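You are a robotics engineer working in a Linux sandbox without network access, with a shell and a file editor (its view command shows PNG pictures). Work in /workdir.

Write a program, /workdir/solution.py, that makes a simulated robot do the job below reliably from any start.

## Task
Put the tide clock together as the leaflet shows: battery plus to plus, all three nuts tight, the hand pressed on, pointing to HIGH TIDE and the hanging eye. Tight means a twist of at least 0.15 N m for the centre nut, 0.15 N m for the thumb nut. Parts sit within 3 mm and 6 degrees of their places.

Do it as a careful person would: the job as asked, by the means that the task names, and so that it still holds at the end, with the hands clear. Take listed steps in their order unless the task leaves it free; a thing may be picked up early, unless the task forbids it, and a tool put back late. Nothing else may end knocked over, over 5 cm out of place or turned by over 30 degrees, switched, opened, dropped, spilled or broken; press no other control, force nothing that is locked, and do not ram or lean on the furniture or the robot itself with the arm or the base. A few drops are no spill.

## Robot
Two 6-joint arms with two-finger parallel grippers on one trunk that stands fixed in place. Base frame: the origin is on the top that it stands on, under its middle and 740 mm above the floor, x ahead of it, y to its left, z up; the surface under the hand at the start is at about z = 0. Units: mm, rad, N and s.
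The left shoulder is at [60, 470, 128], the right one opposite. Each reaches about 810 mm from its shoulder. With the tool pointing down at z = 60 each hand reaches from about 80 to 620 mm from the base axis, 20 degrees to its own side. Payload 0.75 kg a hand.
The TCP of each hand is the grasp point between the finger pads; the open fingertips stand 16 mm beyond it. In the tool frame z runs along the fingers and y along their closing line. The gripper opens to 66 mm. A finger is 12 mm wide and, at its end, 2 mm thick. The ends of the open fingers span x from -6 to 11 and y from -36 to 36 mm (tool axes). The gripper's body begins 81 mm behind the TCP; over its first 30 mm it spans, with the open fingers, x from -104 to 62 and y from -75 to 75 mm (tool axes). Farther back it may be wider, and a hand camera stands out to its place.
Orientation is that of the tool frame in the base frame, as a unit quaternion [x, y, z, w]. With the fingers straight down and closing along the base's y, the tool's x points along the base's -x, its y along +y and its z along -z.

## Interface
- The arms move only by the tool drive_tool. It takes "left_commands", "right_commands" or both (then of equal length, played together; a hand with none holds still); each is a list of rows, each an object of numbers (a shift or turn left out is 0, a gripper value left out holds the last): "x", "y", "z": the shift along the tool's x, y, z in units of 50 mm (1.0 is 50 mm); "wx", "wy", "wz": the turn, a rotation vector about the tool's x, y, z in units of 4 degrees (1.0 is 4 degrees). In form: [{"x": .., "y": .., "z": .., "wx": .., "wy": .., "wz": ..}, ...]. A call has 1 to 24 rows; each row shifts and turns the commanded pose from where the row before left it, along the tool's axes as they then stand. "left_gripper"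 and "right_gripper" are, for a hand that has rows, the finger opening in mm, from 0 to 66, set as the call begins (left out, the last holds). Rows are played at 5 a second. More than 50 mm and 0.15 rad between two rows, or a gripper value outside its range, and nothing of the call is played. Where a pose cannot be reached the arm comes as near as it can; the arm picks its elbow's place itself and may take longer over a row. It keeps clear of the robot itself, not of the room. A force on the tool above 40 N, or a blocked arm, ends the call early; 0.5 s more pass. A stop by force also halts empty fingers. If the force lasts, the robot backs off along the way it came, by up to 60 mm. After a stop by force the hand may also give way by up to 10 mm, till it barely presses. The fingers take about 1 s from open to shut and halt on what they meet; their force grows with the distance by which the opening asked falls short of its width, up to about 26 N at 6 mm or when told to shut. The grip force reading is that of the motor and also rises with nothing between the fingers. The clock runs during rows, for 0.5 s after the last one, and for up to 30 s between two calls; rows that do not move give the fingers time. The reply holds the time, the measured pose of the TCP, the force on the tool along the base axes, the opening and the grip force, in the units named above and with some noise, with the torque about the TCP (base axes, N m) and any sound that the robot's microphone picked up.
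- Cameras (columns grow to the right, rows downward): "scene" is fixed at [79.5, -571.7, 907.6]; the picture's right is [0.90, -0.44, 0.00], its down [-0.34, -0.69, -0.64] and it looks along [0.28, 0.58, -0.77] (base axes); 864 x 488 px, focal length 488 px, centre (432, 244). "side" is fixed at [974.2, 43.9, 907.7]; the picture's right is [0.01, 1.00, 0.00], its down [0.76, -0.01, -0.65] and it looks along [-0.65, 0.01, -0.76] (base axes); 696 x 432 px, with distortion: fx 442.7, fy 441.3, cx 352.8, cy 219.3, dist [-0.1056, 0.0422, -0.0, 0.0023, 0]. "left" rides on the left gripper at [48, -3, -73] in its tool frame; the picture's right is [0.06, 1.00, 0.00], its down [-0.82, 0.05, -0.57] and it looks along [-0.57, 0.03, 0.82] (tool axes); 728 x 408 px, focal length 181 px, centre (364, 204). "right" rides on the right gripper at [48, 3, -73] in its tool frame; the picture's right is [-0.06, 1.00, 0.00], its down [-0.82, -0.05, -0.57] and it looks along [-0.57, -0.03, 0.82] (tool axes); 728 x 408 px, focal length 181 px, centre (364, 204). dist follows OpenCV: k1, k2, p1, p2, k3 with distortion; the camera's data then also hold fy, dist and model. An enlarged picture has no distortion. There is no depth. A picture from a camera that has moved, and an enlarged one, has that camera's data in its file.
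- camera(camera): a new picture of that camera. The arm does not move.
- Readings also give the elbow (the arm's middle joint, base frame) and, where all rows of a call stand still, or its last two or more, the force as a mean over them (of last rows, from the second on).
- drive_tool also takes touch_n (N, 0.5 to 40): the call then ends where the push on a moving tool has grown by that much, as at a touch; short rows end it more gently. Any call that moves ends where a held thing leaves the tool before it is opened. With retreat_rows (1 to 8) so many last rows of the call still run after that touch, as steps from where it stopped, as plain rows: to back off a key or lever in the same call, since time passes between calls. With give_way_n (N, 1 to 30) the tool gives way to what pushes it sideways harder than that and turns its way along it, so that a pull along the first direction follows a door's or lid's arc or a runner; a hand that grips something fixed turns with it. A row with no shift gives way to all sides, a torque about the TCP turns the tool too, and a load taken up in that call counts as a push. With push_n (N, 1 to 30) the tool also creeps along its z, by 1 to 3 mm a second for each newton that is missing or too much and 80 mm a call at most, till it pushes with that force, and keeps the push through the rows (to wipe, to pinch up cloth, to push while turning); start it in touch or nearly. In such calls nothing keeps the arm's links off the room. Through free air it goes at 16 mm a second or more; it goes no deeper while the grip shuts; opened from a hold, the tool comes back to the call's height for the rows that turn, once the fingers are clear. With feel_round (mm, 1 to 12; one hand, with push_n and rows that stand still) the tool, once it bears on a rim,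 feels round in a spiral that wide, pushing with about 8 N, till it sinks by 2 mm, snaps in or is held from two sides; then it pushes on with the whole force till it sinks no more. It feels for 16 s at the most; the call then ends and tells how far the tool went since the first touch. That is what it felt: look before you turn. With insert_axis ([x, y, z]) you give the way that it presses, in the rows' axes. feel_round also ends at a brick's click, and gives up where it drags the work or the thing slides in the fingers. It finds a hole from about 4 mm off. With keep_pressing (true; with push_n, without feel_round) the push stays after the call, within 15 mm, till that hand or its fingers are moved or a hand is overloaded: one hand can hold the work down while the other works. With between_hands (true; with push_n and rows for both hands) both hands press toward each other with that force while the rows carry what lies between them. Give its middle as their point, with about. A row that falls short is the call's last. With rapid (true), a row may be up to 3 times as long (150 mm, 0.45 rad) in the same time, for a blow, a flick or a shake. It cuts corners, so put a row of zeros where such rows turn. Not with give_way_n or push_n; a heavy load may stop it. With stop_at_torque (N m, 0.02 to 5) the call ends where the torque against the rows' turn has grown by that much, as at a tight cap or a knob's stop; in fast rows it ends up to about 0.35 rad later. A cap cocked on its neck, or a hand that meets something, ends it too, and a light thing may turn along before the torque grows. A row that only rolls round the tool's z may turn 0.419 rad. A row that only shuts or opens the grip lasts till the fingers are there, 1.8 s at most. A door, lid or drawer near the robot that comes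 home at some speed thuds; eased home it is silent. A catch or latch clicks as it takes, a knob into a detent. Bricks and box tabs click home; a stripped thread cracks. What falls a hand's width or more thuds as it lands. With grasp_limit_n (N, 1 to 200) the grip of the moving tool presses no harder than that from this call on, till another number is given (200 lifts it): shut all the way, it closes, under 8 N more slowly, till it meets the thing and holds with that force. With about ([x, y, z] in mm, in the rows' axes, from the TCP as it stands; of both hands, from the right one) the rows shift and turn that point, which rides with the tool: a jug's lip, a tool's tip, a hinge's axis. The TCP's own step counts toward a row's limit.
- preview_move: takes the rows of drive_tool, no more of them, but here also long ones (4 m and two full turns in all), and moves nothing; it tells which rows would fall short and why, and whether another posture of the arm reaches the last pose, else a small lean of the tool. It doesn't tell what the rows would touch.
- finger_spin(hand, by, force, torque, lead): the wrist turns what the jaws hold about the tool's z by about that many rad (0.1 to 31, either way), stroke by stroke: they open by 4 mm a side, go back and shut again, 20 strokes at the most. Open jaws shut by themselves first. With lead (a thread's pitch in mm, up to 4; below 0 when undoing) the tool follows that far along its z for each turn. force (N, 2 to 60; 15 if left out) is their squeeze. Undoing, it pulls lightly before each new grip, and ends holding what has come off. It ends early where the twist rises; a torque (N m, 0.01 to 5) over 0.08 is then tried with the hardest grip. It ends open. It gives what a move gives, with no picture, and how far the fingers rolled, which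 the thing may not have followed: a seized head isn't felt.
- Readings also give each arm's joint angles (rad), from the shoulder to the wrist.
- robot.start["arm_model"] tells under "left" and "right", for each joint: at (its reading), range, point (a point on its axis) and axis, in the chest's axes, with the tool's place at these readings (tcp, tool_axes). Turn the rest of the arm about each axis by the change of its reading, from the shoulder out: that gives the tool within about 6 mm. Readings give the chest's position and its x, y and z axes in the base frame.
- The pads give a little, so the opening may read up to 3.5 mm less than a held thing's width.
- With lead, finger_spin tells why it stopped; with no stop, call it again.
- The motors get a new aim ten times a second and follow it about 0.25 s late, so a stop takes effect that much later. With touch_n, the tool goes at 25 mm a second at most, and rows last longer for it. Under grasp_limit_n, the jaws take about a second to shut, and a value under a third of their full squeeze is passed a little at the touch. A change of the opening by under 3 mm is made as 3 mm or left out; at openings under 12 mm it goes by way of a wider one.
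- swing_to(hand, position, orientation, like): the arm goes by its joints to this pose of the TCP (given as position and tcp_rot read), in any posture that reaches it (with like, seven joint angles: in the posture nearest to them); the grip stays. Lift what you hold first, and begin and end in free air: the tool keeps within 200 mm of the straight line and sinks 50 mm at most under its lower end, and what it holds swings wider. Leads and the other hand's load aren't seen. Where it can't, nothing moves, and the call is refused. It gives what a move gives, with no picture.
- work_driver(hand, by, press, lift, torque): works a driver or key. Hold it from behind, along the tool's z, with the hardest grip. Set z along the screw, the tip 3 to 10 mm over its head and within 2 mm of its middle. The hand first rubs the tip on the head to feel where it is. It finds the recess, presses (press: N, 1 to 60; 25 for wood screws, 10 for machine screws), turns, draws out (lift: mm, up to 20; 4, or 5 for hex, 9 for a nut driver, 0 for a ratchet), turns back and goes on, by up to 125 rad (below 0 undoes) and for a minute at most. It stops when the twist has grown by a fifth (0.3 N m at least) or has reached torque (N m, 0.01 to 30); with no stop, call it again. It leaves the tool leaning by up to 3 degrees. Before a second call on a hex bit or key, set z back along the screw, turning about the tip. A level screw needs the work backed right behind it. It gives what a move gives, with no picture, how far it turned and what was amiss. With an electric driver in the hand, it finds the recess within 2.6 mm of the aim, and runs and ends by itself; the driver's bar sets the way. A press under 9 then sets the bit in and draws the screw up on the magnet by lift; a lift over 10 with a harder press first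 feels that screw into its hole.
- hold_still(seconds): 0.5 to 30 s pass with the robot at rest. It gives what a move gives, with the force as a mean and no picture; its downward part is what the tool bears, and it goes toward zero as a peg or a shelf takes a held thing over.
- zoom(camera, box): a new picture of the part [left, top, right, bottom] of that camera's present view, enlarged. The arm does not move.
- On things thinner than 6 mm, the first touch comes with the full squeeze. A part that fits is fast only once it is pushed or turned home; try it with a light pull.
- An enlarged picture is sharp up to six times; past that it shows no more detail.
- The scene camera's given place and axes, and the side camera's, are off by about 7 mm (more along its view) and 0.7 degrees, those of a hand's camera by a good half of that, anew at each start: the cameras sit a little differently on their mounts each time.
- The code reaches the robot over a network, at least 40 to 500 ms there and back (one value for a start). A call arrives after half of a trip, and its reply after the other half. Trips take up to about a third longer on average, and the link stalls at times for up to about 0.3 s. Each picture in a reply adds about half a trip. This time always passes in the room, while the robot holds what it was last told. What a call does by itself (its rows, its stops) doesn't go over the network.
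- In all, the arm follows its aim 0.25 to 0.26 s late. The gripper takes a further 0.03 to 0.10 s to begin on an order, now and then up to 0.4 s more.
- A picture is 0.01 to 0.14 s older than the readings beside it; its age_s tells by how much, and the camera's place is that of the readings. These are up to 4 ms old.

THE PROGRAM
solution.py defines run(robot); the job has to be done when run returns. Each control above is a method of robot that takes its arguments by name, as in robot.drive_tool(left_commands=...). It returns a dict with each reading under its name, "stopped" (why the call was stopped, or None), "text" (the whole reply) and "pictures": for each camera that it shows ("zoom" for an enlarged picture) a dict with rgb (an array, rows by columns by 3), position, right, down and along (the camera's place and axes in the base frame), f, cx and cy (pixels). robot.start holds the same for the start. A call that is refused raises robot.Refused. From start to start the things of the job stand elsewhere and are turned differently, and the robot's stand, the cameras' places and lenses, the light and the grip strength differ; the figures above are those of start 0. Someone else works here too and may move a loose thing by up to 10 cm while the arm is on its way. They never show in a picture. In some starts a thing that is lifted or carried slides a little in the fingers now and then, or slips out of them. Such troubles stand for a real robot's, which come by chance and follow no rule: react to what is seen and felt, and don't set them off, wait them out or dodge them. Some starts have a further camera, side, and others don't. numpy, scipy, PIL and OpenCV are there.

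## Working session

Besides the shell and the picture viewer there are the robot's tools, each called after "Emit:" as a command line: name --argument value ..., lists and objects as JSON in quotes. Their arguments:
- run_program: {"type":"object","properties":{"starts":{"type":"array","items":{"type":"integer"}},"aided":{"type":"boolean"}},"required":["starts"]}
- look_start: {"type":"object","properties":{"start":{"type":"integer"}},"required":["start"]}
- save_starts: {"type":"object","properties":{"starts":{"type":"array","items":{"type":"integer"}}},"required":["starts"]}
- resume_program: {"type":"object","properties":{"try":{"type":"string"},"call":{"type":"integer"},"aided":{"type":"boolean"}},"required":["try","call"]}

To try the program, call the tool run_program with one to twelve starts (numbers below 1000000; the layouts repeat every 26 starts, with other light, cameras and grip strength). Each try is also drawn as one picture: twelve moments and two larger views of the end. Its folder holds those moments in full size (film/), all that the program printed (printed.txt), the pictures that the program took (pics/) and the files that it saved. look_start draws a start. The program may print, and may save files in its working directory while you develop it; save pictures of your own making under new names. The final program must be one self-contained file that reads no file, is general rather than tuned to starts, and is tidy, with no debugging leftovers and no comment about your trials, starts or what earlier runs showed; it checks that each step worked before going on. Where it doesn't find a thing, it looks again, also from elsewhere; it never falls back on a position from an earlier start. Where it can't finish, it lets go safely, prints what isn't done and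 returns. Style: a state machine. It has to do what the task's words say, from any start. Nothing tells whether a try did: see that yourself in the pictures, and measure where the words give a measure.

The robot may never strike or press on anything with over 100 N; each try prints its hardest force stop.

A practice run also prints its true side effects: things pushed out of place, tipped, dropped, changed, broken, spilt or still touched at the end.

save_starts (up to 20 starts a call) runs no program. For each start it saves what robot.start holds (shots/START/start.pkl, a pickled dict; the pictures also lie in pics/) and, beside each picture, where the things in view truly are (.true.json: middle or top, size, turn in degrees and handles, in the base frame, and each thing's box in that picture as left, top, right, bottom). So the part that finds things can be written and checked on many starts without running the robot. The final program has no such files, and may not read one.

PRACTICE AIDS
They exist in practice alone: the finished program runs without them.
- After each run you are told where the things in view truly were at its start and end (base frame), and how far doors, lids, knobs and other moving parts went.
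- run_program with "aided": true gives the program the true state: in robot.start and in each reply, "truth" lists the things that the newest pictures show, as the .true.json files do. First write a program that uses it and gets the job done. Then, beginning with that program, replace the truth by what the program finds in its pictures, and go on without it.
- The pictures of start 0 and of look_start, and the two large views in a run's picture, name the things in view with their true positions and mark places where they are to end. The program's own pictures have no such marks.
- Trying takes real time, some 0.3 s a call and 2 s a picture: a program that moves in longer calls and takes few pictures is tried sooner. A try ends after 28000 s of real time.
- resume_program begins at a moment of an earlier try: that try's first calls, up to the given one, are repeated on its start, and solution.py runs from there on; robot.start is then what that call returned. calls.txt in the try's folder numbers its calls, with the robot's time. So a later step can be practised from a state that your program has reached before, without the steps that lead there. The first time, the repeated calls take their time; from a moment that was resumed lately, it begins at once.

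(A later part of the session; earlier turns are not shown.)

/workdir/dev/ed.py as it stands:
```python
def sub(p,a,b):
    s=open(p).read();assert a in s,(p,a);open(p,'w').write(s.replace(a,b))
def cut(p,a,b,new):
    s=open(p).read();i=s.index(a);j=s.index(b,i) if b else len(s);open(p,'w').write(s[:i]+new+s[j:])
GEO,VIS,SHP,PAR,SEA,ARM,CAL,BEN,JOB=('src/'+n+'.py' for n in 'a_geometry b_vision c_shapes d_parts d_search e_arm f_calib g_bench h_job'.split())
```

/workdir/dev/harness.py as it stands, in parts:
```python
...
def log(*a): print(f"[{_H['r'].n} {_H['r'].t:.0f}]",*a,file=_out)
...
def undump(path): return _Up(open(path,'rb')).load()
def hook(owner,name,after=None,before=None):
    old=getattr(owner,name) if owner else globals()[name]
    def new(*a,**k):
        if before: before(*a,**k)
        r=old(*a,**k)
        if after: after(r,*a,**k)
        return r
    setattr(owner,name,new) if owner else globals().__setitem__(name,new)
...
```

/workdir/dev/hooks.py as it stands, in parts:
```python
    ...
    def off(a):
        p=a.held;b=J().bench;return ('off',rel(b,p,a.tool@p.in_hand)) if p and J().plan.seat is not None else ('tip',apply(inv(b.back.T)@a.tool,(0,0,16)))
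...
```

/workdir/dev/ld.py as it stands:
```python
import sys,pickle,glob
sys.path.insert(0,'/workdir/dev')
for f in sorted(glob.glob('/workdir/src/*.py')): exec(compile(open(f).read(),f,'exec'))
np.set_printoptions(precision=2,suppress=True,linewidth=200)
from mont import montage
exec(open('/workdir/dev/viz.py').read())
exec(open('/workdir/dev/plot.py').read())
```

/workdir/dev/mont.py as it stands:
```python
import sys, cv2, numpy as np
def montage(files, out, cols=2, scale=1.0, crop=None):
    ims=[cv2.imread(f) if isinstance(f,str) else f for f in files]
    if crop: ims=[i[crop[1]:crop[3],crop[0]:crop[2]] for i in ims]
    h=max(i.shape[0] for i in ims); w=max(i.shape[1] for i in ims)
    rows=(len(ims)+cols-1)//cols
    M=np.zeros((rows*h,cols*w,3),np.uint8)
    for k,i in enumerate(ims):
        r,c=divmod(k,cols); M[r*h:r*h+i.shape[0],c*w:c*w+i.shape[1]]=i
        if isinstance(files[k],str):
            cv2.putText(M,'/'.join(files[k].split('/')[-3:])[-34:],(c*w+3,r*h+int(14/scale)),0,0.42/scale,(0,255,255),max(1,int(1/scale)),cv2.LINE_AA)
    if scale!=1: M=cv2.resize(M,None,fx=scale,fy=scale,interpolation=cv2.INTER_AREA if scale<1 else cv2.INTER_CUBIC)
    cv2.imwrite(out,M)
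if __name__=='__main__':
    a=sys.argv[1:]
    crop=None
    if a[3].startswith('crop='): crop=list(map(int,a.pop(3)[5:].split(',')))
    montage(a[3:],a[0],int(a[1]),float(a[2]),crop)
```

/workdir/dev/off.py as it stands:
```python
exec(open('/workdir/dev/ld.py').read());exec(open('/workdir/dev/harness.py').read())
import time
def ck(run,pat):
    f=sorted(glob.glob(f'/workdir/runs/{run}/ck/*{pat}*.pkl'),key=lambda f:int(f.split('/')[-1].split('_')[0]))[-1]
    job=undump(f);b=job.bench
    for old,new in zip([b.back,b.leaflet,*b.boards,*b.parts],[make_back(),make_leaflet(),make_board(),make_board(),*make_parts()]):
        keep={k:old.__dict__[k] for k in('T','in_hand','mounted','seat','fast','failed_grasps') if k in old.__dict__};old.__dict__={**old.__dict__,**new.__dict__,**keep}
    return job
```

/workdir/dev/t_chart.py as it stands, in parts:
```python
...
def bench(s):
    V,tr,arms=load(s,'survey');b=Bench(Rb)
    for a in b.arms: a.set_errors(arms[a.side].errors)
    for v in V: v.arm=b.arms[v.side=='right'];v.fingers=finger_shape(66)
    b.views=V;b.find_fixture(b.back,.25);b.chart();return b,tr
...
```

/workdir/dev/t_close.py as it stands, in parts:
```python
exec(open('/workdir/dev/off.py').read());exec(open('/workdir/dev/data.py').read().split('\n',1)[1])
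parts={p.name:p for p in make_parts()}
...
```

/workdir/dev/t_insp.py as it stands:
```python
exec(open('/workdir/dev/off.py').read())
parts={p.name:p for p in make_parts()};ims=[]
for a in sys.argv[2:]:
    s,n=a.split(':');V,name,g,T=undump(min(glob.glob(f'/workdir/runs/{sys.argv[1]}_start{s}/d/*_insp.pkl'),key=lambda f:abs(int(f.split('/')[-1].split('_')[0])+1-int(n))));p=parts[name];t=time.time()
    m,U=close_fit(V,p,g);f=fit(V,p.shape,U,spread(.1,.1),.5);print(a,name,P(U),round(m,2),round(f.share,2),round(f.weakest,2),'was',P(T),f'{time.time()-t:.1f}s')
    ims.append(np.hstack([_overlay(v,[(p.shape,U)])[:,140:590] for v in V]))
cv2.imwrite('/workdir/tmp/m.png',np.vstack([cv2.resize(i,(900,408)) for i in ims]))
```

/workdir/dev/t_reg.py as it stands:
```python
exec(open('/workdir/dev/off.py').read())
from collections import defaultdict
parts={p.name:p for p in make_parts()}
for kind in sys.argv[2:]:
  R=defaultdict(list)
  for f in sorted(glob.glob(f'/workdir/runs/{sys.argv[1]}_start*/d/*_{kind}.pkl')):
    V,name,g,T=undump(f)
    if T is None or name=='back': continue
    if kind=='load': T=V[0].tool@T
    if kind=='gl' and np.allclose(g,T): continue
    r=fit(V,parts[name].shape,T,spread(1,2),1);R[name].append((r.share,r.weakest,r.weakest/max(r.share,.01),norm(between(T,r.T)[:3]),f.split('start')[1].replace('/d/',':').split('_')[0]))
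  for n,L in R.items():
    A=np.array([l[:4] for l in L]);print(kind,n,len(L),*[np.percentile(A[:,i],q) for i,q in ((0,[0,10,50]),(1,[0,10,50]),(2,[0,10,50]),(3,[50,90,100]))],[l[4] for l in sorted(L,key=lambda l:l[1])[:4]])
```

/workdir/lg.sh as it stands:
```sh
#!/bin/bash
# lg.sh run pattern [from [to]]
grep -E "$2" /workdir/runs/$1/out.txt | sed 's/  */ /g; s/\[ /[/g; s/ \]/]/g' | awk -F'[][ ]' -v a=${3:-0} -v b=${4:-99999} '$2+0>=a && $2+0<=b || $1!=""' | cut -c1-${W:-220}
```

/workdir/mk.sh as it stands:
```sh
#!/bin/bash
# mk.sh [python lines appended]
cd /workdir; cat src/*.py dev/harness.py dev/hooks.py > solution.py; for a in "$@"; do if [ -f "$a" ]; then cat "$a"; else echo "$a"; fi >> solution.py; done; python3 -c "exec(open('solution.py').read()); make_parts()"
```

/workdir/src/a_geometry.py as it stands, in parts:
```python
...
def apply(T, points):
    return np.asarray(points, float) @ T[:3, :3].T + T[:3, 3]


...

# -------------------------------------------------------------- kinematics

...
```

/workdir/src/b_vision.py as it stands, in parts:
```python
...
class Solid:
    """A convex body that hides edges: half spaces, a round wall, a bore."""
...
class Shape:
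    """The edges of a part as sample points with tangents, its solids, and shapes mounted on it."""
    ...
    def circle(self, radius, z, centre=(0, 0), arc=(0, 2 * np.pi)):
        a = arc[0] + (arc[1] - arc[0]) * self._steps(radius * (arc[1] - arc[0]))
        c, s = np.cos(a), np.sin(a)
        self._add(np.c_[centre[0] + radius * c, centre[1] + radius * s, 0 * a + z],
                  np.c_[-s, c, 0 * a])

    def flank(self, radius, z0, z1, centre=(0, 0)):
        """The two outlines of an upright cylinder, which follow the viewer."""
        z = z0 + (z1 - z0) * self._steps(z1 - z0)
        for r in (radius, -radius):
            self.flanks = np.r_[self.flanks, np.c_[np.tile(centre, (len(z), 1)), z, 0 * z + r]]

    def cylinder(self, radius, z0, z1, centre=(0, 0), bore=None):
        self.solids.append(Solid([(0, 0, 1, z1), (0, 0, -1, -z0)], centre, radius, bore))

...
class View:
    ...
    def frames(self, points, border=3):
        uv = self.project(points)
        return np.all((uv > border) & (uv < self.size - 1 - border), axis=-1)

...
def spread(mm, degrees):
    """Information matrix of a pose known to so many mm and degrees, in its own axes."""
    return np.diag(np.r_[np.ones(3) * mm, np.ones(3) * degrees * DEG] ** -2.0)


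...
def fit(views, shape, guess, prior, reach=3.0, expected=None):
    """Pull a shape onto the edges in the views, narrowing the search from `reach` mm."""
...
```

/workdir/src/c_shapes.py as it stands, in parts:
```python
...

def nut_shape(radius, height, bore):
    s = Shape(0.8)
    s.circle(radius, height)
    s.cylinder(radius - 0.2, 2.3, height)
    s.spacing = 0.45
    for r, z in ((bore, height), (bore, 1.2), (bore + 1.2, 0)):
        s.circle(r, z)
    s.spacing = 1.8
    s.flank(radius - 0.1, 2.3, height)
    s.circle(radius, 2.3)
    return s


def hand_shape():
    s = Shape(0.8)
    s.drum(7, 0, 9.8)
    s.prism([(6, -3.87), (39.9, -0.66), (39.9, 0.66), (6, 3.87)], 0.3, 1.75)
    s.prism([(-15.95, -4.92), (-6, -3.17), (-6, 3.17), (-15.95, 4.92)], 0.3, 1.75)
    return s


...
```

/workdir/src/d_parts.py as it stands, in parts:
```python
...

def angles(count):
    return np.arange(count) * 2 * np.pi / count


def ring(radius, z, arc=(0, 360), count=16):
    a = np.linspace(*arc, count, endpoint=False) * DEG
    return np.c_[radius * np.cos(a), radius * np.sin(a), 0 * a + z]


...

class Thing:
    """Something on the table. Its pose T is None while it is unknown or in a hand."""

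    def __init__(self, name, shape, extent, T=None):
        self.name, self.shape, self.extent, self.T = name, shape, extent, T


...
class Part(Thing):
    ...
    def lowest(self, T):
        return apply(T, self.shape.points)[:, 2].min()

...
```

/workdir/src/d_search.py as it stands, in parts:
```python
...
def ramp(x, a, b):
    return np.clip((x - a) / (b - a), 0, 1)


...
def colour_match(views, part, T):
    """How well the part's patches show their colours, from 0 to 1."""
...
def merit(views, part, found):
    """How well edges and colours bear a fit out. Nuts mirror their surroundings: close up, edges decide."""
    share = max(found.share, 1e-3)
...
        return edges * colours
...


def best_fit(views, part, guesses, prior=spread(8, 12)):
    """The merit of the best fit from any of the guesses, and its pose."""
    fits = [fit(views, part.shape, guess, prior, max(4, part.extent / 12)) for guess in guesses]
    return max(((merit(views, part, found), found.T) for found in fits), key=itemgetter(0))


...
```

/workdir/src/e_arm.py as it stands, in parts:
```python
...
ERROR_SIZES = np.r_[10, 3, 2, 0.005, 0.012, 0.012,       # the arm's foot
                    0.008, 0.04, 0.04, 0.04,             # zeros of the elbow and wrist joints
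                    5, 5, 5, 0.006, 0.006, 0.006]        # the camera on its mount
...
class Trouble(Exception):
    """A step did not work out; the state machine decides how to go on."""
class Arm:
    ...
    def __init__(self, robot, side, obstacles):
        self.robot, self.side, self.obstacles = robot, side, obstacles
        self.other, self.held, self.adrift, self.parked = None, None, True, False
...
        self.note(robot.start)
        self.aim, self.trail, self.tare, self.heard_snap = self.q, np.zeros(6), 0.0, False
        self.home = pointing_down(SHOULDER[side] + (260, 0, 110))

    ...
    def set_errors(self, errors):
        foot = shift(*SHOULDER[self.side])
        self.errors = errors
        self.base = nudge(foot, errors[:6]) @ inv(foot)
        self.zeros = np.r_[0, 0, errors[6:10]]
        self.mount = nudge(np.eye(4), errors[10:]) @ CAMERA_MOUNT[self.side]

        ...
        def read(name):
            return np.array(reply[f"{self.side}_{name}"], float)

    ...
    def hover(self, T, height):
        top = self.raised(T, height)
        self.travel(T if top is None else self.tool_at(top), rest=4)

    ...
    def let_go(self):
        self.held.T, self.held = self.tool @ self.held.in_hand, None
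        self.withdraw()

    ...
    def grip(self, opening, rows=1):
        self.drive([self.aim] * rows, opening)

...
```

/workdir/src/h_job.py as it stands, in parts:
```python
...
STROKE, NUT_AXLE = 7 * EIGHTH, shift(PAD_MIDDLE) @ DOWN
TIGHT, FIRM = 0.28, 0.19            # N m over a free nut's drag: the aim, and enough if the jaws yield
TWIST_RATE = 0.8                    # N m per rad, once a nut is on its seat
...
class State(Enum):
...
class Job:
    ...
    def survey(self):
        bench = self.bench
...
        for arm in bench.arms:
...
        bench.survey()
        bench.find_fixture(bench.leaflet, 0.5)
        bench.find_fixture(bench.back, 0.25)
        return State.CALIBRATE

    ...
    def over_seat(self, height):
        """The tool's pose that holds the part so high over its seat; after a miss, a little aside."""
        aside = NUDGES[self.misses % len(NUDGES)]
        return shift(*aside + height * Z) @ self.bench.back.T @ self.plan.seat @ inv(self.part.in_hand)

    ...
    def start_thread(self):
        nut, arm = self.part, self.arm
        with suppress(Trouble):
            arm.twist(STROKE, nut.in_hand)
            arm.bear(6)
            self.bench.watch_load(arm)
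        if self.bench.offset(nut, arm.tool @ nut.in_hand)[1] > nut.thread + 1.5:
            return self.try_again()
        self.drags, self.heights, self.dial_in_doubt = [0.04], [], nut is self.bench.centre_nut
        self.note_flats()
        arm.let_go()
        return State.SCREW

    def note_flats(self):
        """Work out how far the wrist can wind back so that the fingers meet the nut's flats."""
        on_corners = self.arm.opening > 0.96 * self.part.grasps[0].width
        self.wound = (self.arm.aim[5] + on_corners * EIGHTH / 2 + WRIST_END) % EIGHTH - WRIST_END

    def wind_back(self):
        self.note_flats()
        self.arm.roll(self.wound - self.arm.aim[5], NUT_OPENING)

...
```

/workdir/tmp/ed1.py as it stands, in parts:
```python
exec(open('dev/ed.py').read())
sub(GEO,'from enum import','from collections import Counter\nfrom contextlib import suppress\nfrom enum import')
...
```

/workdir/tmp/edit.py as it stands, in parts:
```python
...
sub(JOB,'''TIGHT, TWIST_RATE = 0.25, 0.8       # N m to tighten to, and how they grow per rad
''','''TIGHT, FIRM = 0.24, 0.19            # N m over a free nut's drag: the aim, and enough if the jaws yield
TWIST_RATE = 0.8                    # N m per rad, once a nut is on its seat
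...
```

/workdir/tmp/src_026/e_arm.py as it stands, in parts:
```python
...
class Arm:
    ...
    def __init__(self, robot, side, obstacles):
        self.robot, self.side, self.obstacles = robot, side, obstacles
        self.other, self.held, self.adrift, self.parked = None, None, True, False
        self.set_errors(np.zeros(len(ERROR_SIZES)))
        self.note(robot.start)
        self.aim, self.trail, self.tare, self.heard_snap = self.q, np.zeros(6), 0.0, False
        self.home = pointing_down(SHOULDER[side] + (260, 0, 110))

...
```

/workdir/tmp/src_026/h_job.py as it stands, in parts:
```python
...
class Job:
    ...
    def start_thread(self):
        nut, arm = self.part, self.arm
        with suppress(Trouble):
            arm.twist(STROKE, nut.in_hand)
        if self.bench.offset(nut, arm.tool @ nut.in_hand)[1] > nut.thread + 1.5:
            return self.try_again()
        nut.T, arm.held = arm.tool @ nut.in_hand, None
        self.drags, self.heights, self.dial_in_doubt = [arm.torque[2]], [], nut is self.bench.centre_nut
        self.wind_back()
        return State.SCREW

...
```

```bash
cd /workdir; python3 - <<'E'
exec(open('dev/ed.py').read())
cut(SEA,"    share = max(found.share, 1e-3)","def best_fit",'''    share = max(found.share, 1e-3)
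    edges, colours = found.count / (found.count / share + 15), colour_match(views, part, found.T)
    if len(views) == 1:
        return edges * colours
    framed = all(view.frames(apply(found.T, part.core)) for view in views)
    plausible = framed * ramp(part.lowest(found.T), -7, -3) * ramp(found.weakest / share, 0.3, 0.8)
    return plausible * edges * (0.9 + 0.1 * colours if part.is_nut else colours)


''')
sub(JOB,'''        bench = self.bench
        bench.survey()
''','''        bench = self.bench
        bench.leaflet.T = bench.back.T = None
        for arm in bench.arms:
            arm.set_errors(0 * ERROR_SIZES)
        bench.survey()
''')
sub(ARM,"self.set_errors(np.zeros(len(ERROR_SIZES)))","self.set_errors(0 * ERROR_SIZES)")
sub(JOB,'''        nut.T, arm.held = arm.tool @ nut.in_hand, None
        self.drags, self.heights, self.dial_in_doubt = [0.04], [], nut is self.bench.centre_nut
        self.wind_back()
''','''        self.drags, self.heights, self.dial_in_doubt = [0.04], [], nut is self.bench.centre_nut
        self.note_flats()
        arm.let_go()
''')
sub(JOB,"TIGHT, FIRM = 0.24, 0.19 ","TIGHT, FIRM = 0.28, 0.19 ")
E
W=170 ./lg.sh 027_start62 'inspect|TROUBLE|plan|glance|cand thumb|grip|<' 640 830 | cut -c1-200 | head -60; for s in 026_start26 026_start28 026_start30 027_start56 027_start59 027_start61 027_start62 027_start64; do grep -h "roll -" runs/$s/out.txt | sed -E 's/.*tip \[ *(\S+) +(\S+) +([0-9.]+).*/\3/' | tr '\n' ' '; echo; done
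```

```text
[641 1450] grip 66 65.7
[645 1456] inspect back [334.99 107.51 0.41 -1.92 0.] marks [0.8] [[341, 98, 35, -93]]
[649 1466] inspect thumb nut [336.96 175.91 56.44 -5.47 0.] marks [0.73] [[196, -236, 10, 118], [337, 167, 62, -65]] off [-0.33 -0.57 0.03 0. 0. -3.55] [[341, 98, 35, -93
[654 1480] inspect thumb nut [208.14 -229.52 5.19 -179.32 39.93] marks [0.77] [[196, -236, 10, 118], [337, 167, 62, -65]]
[654 1480] plan thumb nut relay 1.94 right lean 0 38.94 [226. 36. 0. 45. 0.]
[656 1491] glance thumb nut True 0.77 129 [0.29 -0.84 0.12 0.02 -0.15 0.]
[657 1493] grip 39 39.0
[661 1503] grip 0 21.3
[670 1523] grip 32 32.1
[672 1526] grip 66 66.0
[677 1538] inspect thumb nut [227.38 35.04 0.24 -128.08 0.] marks [0.86] [[225, 28, 7, -7], [337, 167, 62, -65]]
[677 1538] plan thumb nut direct 0.14 left lean 0 38.94 [332.68 38.55 56.41 -121.92 0.]
[679 1543] glance thumb nut True 0.9 149 [0.11 0.07 -0.57 0. 0. -0.]
[680 1545] grip 39 38.7
[684 1555] grip 0 21.3
[685 1557] < drive_tool {'stopped': 'stopped in row 8 (left hand): the held thing left the tool'}
[685 1557] TROUBLE the left arm was stopped: stopped in row 8 (left hand): the held thing left the tool; the commanded pose is now the measured one
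[687 1559] grip 11 11.1
[689 1563] grip 66 65.4
[694 1569] inspect back [334.96 107.22 -0.19 -1.95 0.] marks [0.82] [[341, 98, 35, -93]]
[698 1578] inspect thumb nut None marks [0.17] [[224, 27, 7, 0], [337, 167, 62, -65]]
[700 1599] cand thumb nut [(0.69, [197.0, 48.0, 16.0]), (0.2, [300.0, 41.0, 36.0]), (0.19, [308.0, 172.0, 54.0])]
[704 1608] inspect thumb nut [196.4 46.01 13.41 100.02 179.35] marks [0.64] [[224, 27, 7, 0], [337, 167, 62, -65]]
[704 1608] plan thumb nut relay 18.89 left lean 0 38.94 [162. 87.17 13.43 -35.02 99.35]
[706 1624] glance thumb nut True 0.68 140 [0.15 -0.67 -0.02 -0.31 -0.13 -0.]
[707 1626] grip 39 38.4
[710 1633] grip 0 22.8
[719 1652] grip 34 33.9
[721 1656] grip 66 65.7
[725 1661] inspect thumb nut None marks [0.39] [[154, 86, 11, 0], [337, 167, 62, -65]]
[727 1686] cand thumb nut [(0.48, [157.0, 98.0, 34.0]), (0.26, [310.0, 171.0, 35.0]), (0.22, [309.0, 81.0, 55.0])]
[731 1695] inspect thumb nut None marks [0.38] [[154, 86, 11, 0], [337, 167, 62, -65]]
[735 1722] inspect thumb nut None marks [0.19] [[154, 86, 11, 0], [337, 167, 62, -65]]
[739 1744] inspect thumb nut None marks [0.16] [[154, 86, 11, 0], [337, 167, 62, -65]]
[741 1764] cand thumb nut [(0.38, [151.0, 101.0, 53.0]), (0.3, [296.0, 171.0, 55.0]), (0.19, [220.0, -11.0, 18.0])]
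[745 1773] inspect thumb nut None marks [0.49] [[154, 86, 11, 0], [337, 167, 62, -65]]
[749 1800] inspect thumb nut None marks [0.2] [[154, 86, 11, 0], [337, 167, 62, -65]]
[778 1874] cand thumb nut [(0.68, [156.0, 103.0, 18.0]), (0.43, [527.0, -511.0, 18.0]), (0.43, [153.0, 86.0, 18.0])]
[778 1874] cand thumb nut [(0.68, [156.0, 103.0, 18.0]), (0.56, [149.0, 72.0, 36.0]), (0.47, [518.0, -496.0, 35.0])]
[782 1899] inspect thumb nut None marks [0.45] [[154, 86, 11, 0], [337, 167, 62, -65]]
[786 1927] inspect thumb nut None marks [0.48] [[154, 86, 11, 0], [337, 167, 62, -65]]
[791 1957] inspect thumb nut None marks [0.34] [[154, 86, 11, 0], [337, 167, 62, -65]]
[796 1988] inspect thumb nut None marks [0.29] [[154, 86, 11, 0], [337, 167, 62, -65]]
[796 1988] TROUBLE the thumb nut isn't to be seen
[800 2013] inspect back [334.72 107.36 0.18 -1.85 0.] marks [0.8] [[341, 98, 35, -93]]
[804 2022] inspect thumb nut [156.29 84.76 11.63 104.31 90.06] marks [0.53] [[154, 86, 11, 0], [337, 167, 62, -65]]
[804 2022] plan thumb nut relay 5.69 left lean 0 38.94 [132.27 148. 0.79 -166.98 10.06]
[807 2050] glance thumb nut True 0.54 147 [-0.99 0.83 -0.06 -0.09 0.74 0.]
[808 2052] grip 39 38.7
[811 2059] grip 0 21.3
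[821 2084] grip 32 32.1
[823 2088] grip 66 66.0
[827 2096] inspect thumb nut [130.45 145.97 -0.26 -135.96 0.] marks [0.87] [[130, 141, 7, 67], [337, 167, 62, -65]]
[827 2096] plan thumb nut direct 0.14 left lean 0 38.94 [332.48 38.39 56.18 -121.85 0.]
[829 2102] glance thumb nut True 0.9 148 [0.19 0.19 0.17 0. 0. -0.]
[830 2103] grip 39 39.0
54.05 55.9 54.31 53.29 53.09 52.59 51.87 61.79 63.77 61.75 60.75 58.67 58.17 59.16 62.86 61.76 60.75 59.65 
54.99 57.17 56.19 55.61 54.41 53.93 53.83 65.66 64.08 63.2 62.91 62.01 61.3 64.45 64.03 63.44 63.25 62.95 62.46 62.37 62.28 60.01 
49.1 56.62 55.61 55.82 54.31 53.02 52.31 40.71 58.85 60. 61.19 59.93 58.81 56.78 56.9 58.13 62.04 62.15 61.06 58.45 58.45 
46.94 56.76 55.76 53.87 52.87 52.47 52.66 53.57 57.27 63.29 61.89 61.09 59.89 59.69 59.78 56.52 61.81 61.5 59.61 59.31 59.91 61. 
50.29 56.71 55.8 54.5 54.41 53.31 56.21 62.72 58.73 60.12 59.02 58.82 58.21 60.86 63.16 62.05 61.56 60.87 60.17 59.86 60.26 
49.42 55.63 55.35 52.72 51.91 52.87 53.94 55.99 62.92 61.52 60.96 59.46 59.54 59.41 58.59 62.73 61.16 61.83 60.45 58.95 59.7 
52.72 56.13 55.55 55.46 54.44 53.43 52.76 53.2 52.77 57.57 63.82 61.95 61.32 60.64 58.55 60.4 60.14 55.8 59.8 59.58 58.65 58.3 58.44 
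51.64 56.35 55.76 53.45 53.05 53.56 52.98 56.65 63.59 62.37 60.58 60.28 58.56 59.17 56.78 63.44 61.91 61.3 60.71 60.32 
```

```bash
cd /workdir; ls runs/027_start62/o | awk -F_ '$1>=800 && $1<=808 || $1>=700 && $1<=707'; python3 dev/mont.py tmp/m.png 2 1.3 runs/027_start62/o/080[2-7]* runs/027_start62/o/0706*
```

```text
0702_inspthumbnut.jpg
0704_inspthumbnut.jpg
0706_glthumbnut.jpg
0800_inspback.jpg
0802_inspthumbnut.jpg
0804_inspthumbnut.jpg
0807_glthumbnut.jpg
```

View /workdir/tmp/m.png

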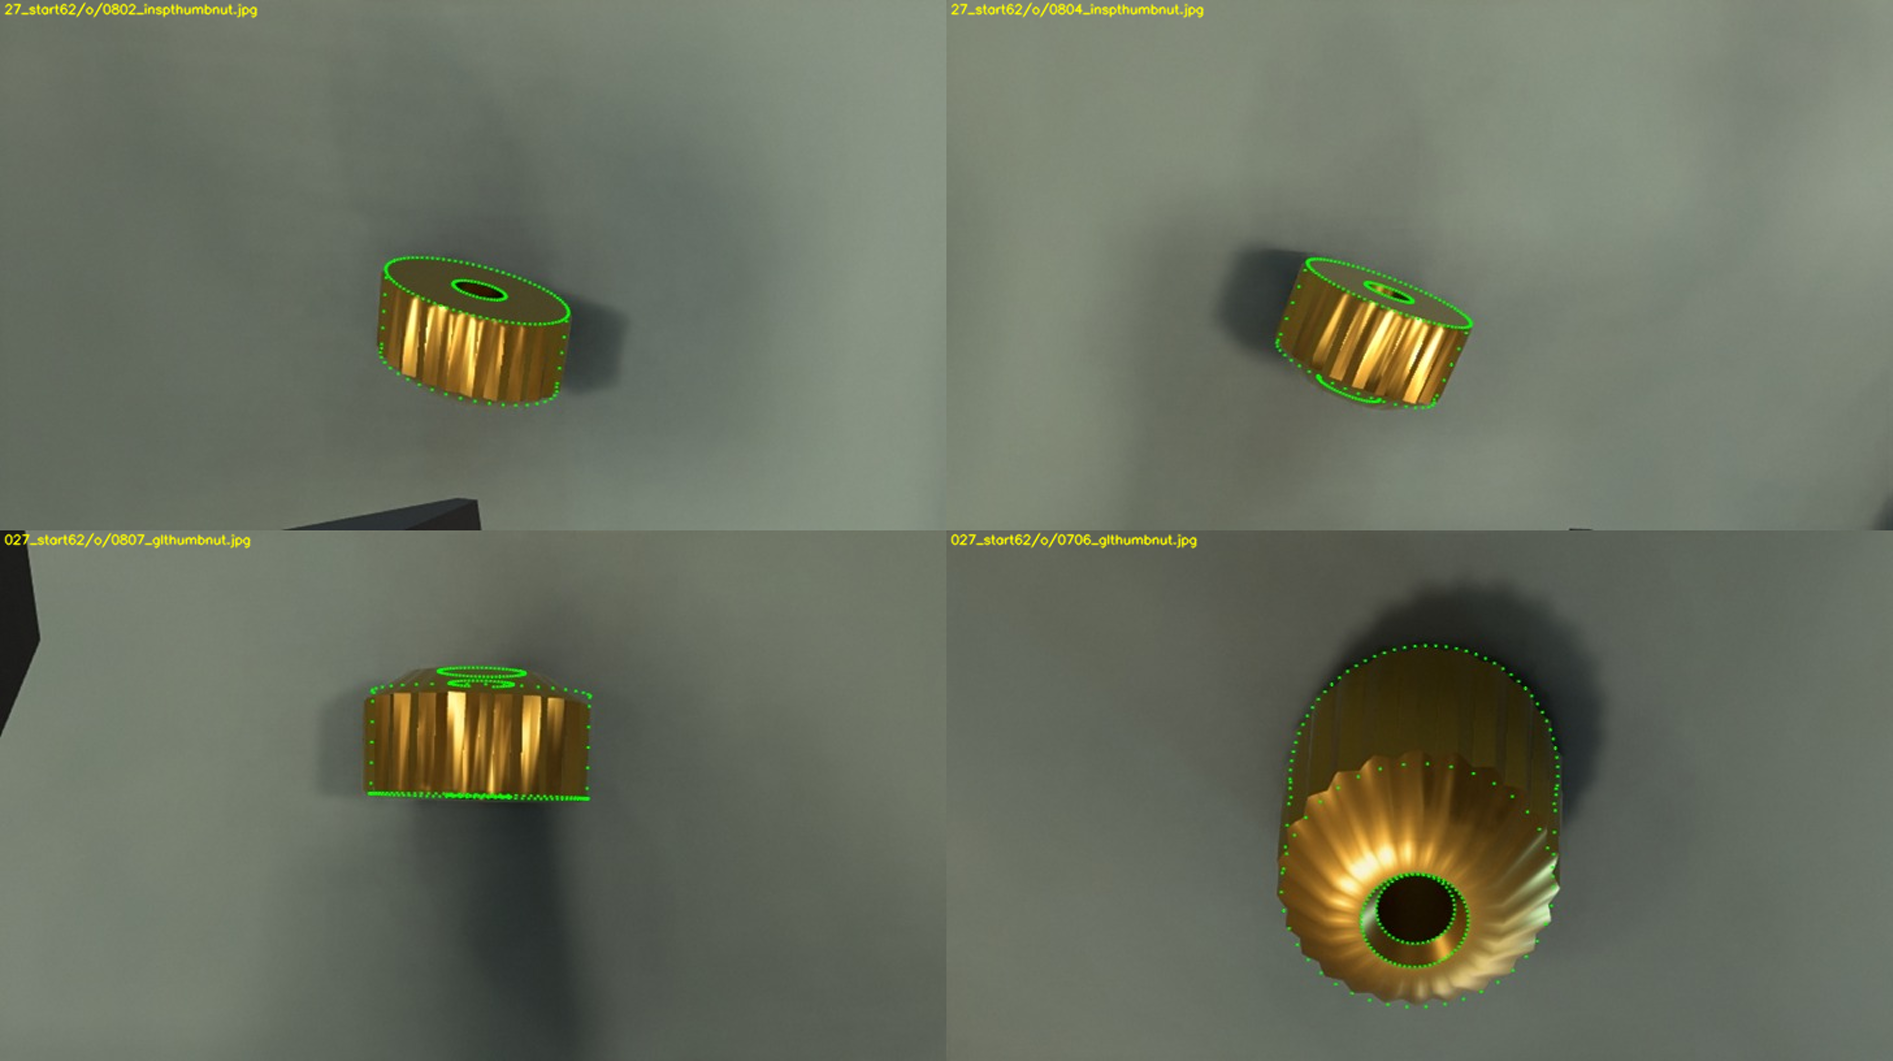

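```bash
cd /workdir; python3 - <<'E'
exec(open('dev/ed.py').read())
s=open(PAR).read();i=s.index("def angles(count)");j=s.index("class Thing");helpers=s[i:j];open(PAR,'w').write(s[:i]+s[j:])
sub(GEO,"# -------------------------------------------------------------- kinematics",helpers+"# -------------------------------------------------------------- kinematics")
cut(SHP,"def nut_shape","def hand_shape",'''def nut_shape(radius, height, bore):
    """A knurled drum with a conical, countersunk underside."""
    s, foot, waist = Shape(0.8), bore + 1.2, 2.6
    slope = waist / (radius - foot)
    s.circle(radius, height)
    s.cylinder(radius - 0.2, waist, height)
    s.solids.append(Solid([(0, 0, 1, waist), *((*normal, slope * foot) for normal in ring(slope, -1, count=8))],
                          radius=radius - 0.2, bore=foot))
    s.spacing = 0.45
    for r, z in ((bore, height), (bore, 1.2), (foot, 0)):
        s.circle(r, z)
    s.spacing = 1.8
    s.flank(radius + 0.25, waist, height)
    s.circle(radius, waist)
    return s


''')
E
python3 dev/t_insp.py 027 62:725 62:731 62:745 62:782 62:786 62:791 62:804 62:704 & python3 dev/t_reg.py 026 insp gl load | grep nut > tmp/a.txt; wait; cat tmp/a.txt
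```

```text
62:725 thumb nut [156.03  84.73  12.09  96.37  90.18] 0.64 0.68 0.51 was None 6.2s
62:731 thumb nut [155.49  84.41   8.95  95.9   89.98] 0.35 0.55 0.34 was None 25.3s
62:745 thumb nut [156.23  84.67  10.84 102.01  90.  ] 0.63 0.63 0.53 was None 12.3s
62:782 thumb nut [156.12  84.61  11.43  96.19  90.1 ] 0.7 0.72 0.58 was None 12.0s
62:786 thumb nut [156.1   84.68  10.67  91.23  90.23] 0.59 0.61 0.57 was None 24.9s
62:791 thumb nut [ 530.78 -508.26   27.33  -86.26   87.98] 0.25 0.26 0.2 was None 21.7s
62:804 thumb nut [156.3   84.77  11.65 100.99  90.15] 0.7 0.7 0.57 was [156.29  84.76  11.63 104.31  90.06] 11.9s
62:704 thumb nut [ 196.4    46.02   13.41 -173.13  178.77] 0.66 0.68 0.65 was [196.4   46.01  13.41 100.02 179.35] 12.3s
insp centre nut 50 [0.61 0.71 0.8 ] [0.51 0.64 0.78] [0.84 0.88 0.97] [0.12 0.18 0.32] ['36:366', '27:344', '32:403', '36:411']
insp thumb nut 89 [0.53 0.59 0.75] [0.29 0.49 0.7 ] [0.46 0.81 0.93] [0.14 0.26 1.65] ['36:1759', '36:925', '36:1379', '36:936']
gl centre nut 115 [0.72 0.78 0.82] [0.66 0.71 0.77] [0.85 0.9  0.92] [0.08 0.14 0.23] ['28:294', '33:310', '37:332', '29:253']
gl thumb nut 196 [0.68 0.74 0.8 ] [0.53 0.66 0.73] [0.79 0.87 0.91] [0.1  0.2  1.08] ['26:924', '28:740', '29:658', '33:849']
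load centre nut 74 [0.84 0.87 0.9 ] [0.81 0.84 0.87] [0.93 0.96 0.97] [0.04 0.09 0.2 ] ['33:227', '28:240', '35:267', '36:237']
load thumb nut 101 [0.81 0.87 0.89] [0.71 0.83 0.86] [0.84 0.94 0.97] [0.05 0.14 0.21] ['27:560', '26:597', '27:468', '37:615']
```

```bash
cd /workdir; cat > tmp/r.py <<'E'
exec(open('/workdir/dev/off.py').read())
import inspect as I
src=open('src/c_shapes.py').read();src=src[src.index('def nut_shape'):src.index('def hand_shape')]
D=[]
for f in sorted(glob.glob('/workdir/runs/027_start*/d/*_insp.pkl')):
    V,name,g,T=undump(f)
    if T is not None and 'nut' in name: D.append((V,name,T))
D=D[::2];side=undump(glob.glob('runs/027_start62/d/802_insp.pkl')[0])[3]
S=[undump(f'runs/027_start62/d/{n}_insp.pkl')[0] for n in(723,729,743,780,784,802)]
for waist in(2,2.3,2.6,3):
  for fl in(-.1,.1,.3):
    for wr in (0,.25):
      exec(src.replace('2.6',str(waist)).replace('radius + 0.25',f'radius+{fl}').replace('circle(radius, waist',f'circle(radius+{wr}, waist'));sh={'centre nut':nut_shape(10.95,11,4.33),'thumb nut':nut_shape(11.47,13,3.32)}
      R={n:[fit(V,sh[n],T,spread(1,2),1).share for V,m,T in D if m==n] for n in sh}
      print(waist,fl,wr,*[np.percentile(r,[0,10,50]) for r in R.values()],np.array([fit(V,sh['thumb nut'],side,spread(2,2),2).share for V in S]))
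E
python3 tmp/r.py
```

```text
2 -0.1 0 [0.63 0.66 0.84] [0.56 0.6  0.79] [0.64 0.52 0.61 0.68 0.53 0.66]
2 -0.1 0.25 [0.64 0.67 0.84] [0.55 0.6  0.78] [0.62 0.53 0.6  0.67 0.53 0.65]
2 0.1 0 [0.62 0.66 0.82] [0.53 0.59 0.75] [0.67 0.52 0.62 0.69 0.54 0.66]
2 0.1 0.25 [0.63 0.64 0.81] [0.56 0.6  0.76] [0.65 0.51 0.62 0.68 0.53 0.66]
2 0.3 0 [0.61 0.65 0.81] [0.56 0.59 0.76] [0.69 0.5  0.65 0.71 0.57 0.69]
2 0.3 0.25 [0.62 0.64 0.81] [0.54 0.6  0.76] [0.69 0.51 0.65 0.71 0.56 0.69]
2.3 -0.1 0 [0.62 0.66 0.84] [0.56 0.6  0.79] [0.63 0.52 0.62 0.69 0.55 0.68]
2.3 -0.1 0.25 [0.64 0.66 0.85] [0.56 0.61 0.79] [0.63 0.5  0.61 0.69 0.53 0.67]
2.3 0.1 0 [0.62 0.65 0.81] [0.53 0.59 0.76] [0.65 0.52 0.63 0.69 0.54 0.68]
2.3 0.1 0.25 [0.64 0.65 0.82] [0.57 0.61 0.77] [0.64 0.51 0.62 0.69 0.54 0.67]
2.3 0.3 0 [0.62 0.64 0.81] [0.54 0.6  0.77] [0.67 0.5  0.65 0.71 0.57 0.71]
2.3 0.3 0.25 [0.63 0.64 0.82] [0.57 0.61 0.76] [0.68 0.5  0.64 0.72 0.56 0.7 ]
2.6 -0.1 0 [0.62 0.65 0.84] [0.57 0.59 0.78] [0.65 0.56 0.64 0.69 0.57 0.69]
2.6 -0.1 0.25 [0.63 0.67 0.84] [0.56 0.61 0.79] [0.64 0.54 0.6  0.68 0.55 0.67]
2.6 0.1 0 [0.62 0.67 0.81] [0.53 0.58 0.75] [0.65 0.55 0.64 0.7  0.57 0.7 ]
2.6 0.1 0.25 [0.64 0.65 0.82] [0.57 0.6  0.76] [0.64 0.54 0.62 0.68 0.55 0.68]
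2.6 0.3 0 [0.62 0.65 0.8 ] [0.52 0.6  0.77] [0.7  0.56 0.67 0.72 0.6  0.71]
2.6 0.3 0.25 [0.63 0.65 0.82] [0.56 0.61 0.76] [0.68 0.54 0.64 0.7  0.57 0.7 ]
3 -0.1 0 [0.62 0.65 0.83] [0.55 0.59 0.78] [0.69 0.53 0.63 0.72 0.59 0.7 ]
3 -0.1 0.25 [0.63 0.68 0.84] [0.58 0.62 0.79] [0.71 0.52 0.64 0.75 0.62 0.75]
3 0.1 0 [0.61 0.65 0.81] [0.52 0.58 0.75] [0.71 0.53 0.67 0.72 0.59 0.7 ]
3 0.1 0.25 [0.64 0.67 0.81] [0.57 0.61 0.76] [0.71 0.52 0.68 0.76 0.62 0.75]
3 0.3 0 [0.61 0.63 0.8 ] [0.53 0.59 0.76] [0.71 0.5  0.7  0.75 0.63 0.74]
3 0.3 0.25 [0.63 0.65 0.81] [0.54 0.61 0.78] [0.73 0.52 0.7  0.78 0.65 0.77]
```

```bash
cd /workdir; python3 - <<'E'
exec(open('dev/ed.py').read())
sub(SHP,"bore + 1.2, 2.6","bore + 1.2, 3")
sub(SHP,"s.flank(radius + 0.25, waist, height)\n    s.circle(radius, waist)","s.flank(radius - 0.1, waist, height)\n    s.circle(radius + 0.25, waist)")
E
cat > dev/drops.py <<'E'
def EXPERIMENT(job):
    rng=np.random.default_rng(int(abs(_H['r'].start['left_position'][0])*10));P_={'battery':.25,'movement':.2,'dial':.15,'rim':.2}
    todo={id(p) for p in job.bench.parts if rng.random()<P_.get(p.name,.4)}
    def inject(j):
        if id(j.part) in todo:
            todo.discard(id(j.part));a=j.arm;h=rng.uniform(15,50);a.hover(j.over_seat(j.part.entry),h);w=a.opening;a.grip(w+6);a.grip(0);log('INJECT',j.part.name,round(h));raise Trouble('injected drop '+j.part.name)
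    hook(Job,'align',None,inject)
STOP=lambda job:_H['r'].t>3000 or job.visits[State.RECOVER,job.part]>5
E
./mk.sh dev/drops.py
```

```text
(no output)
```

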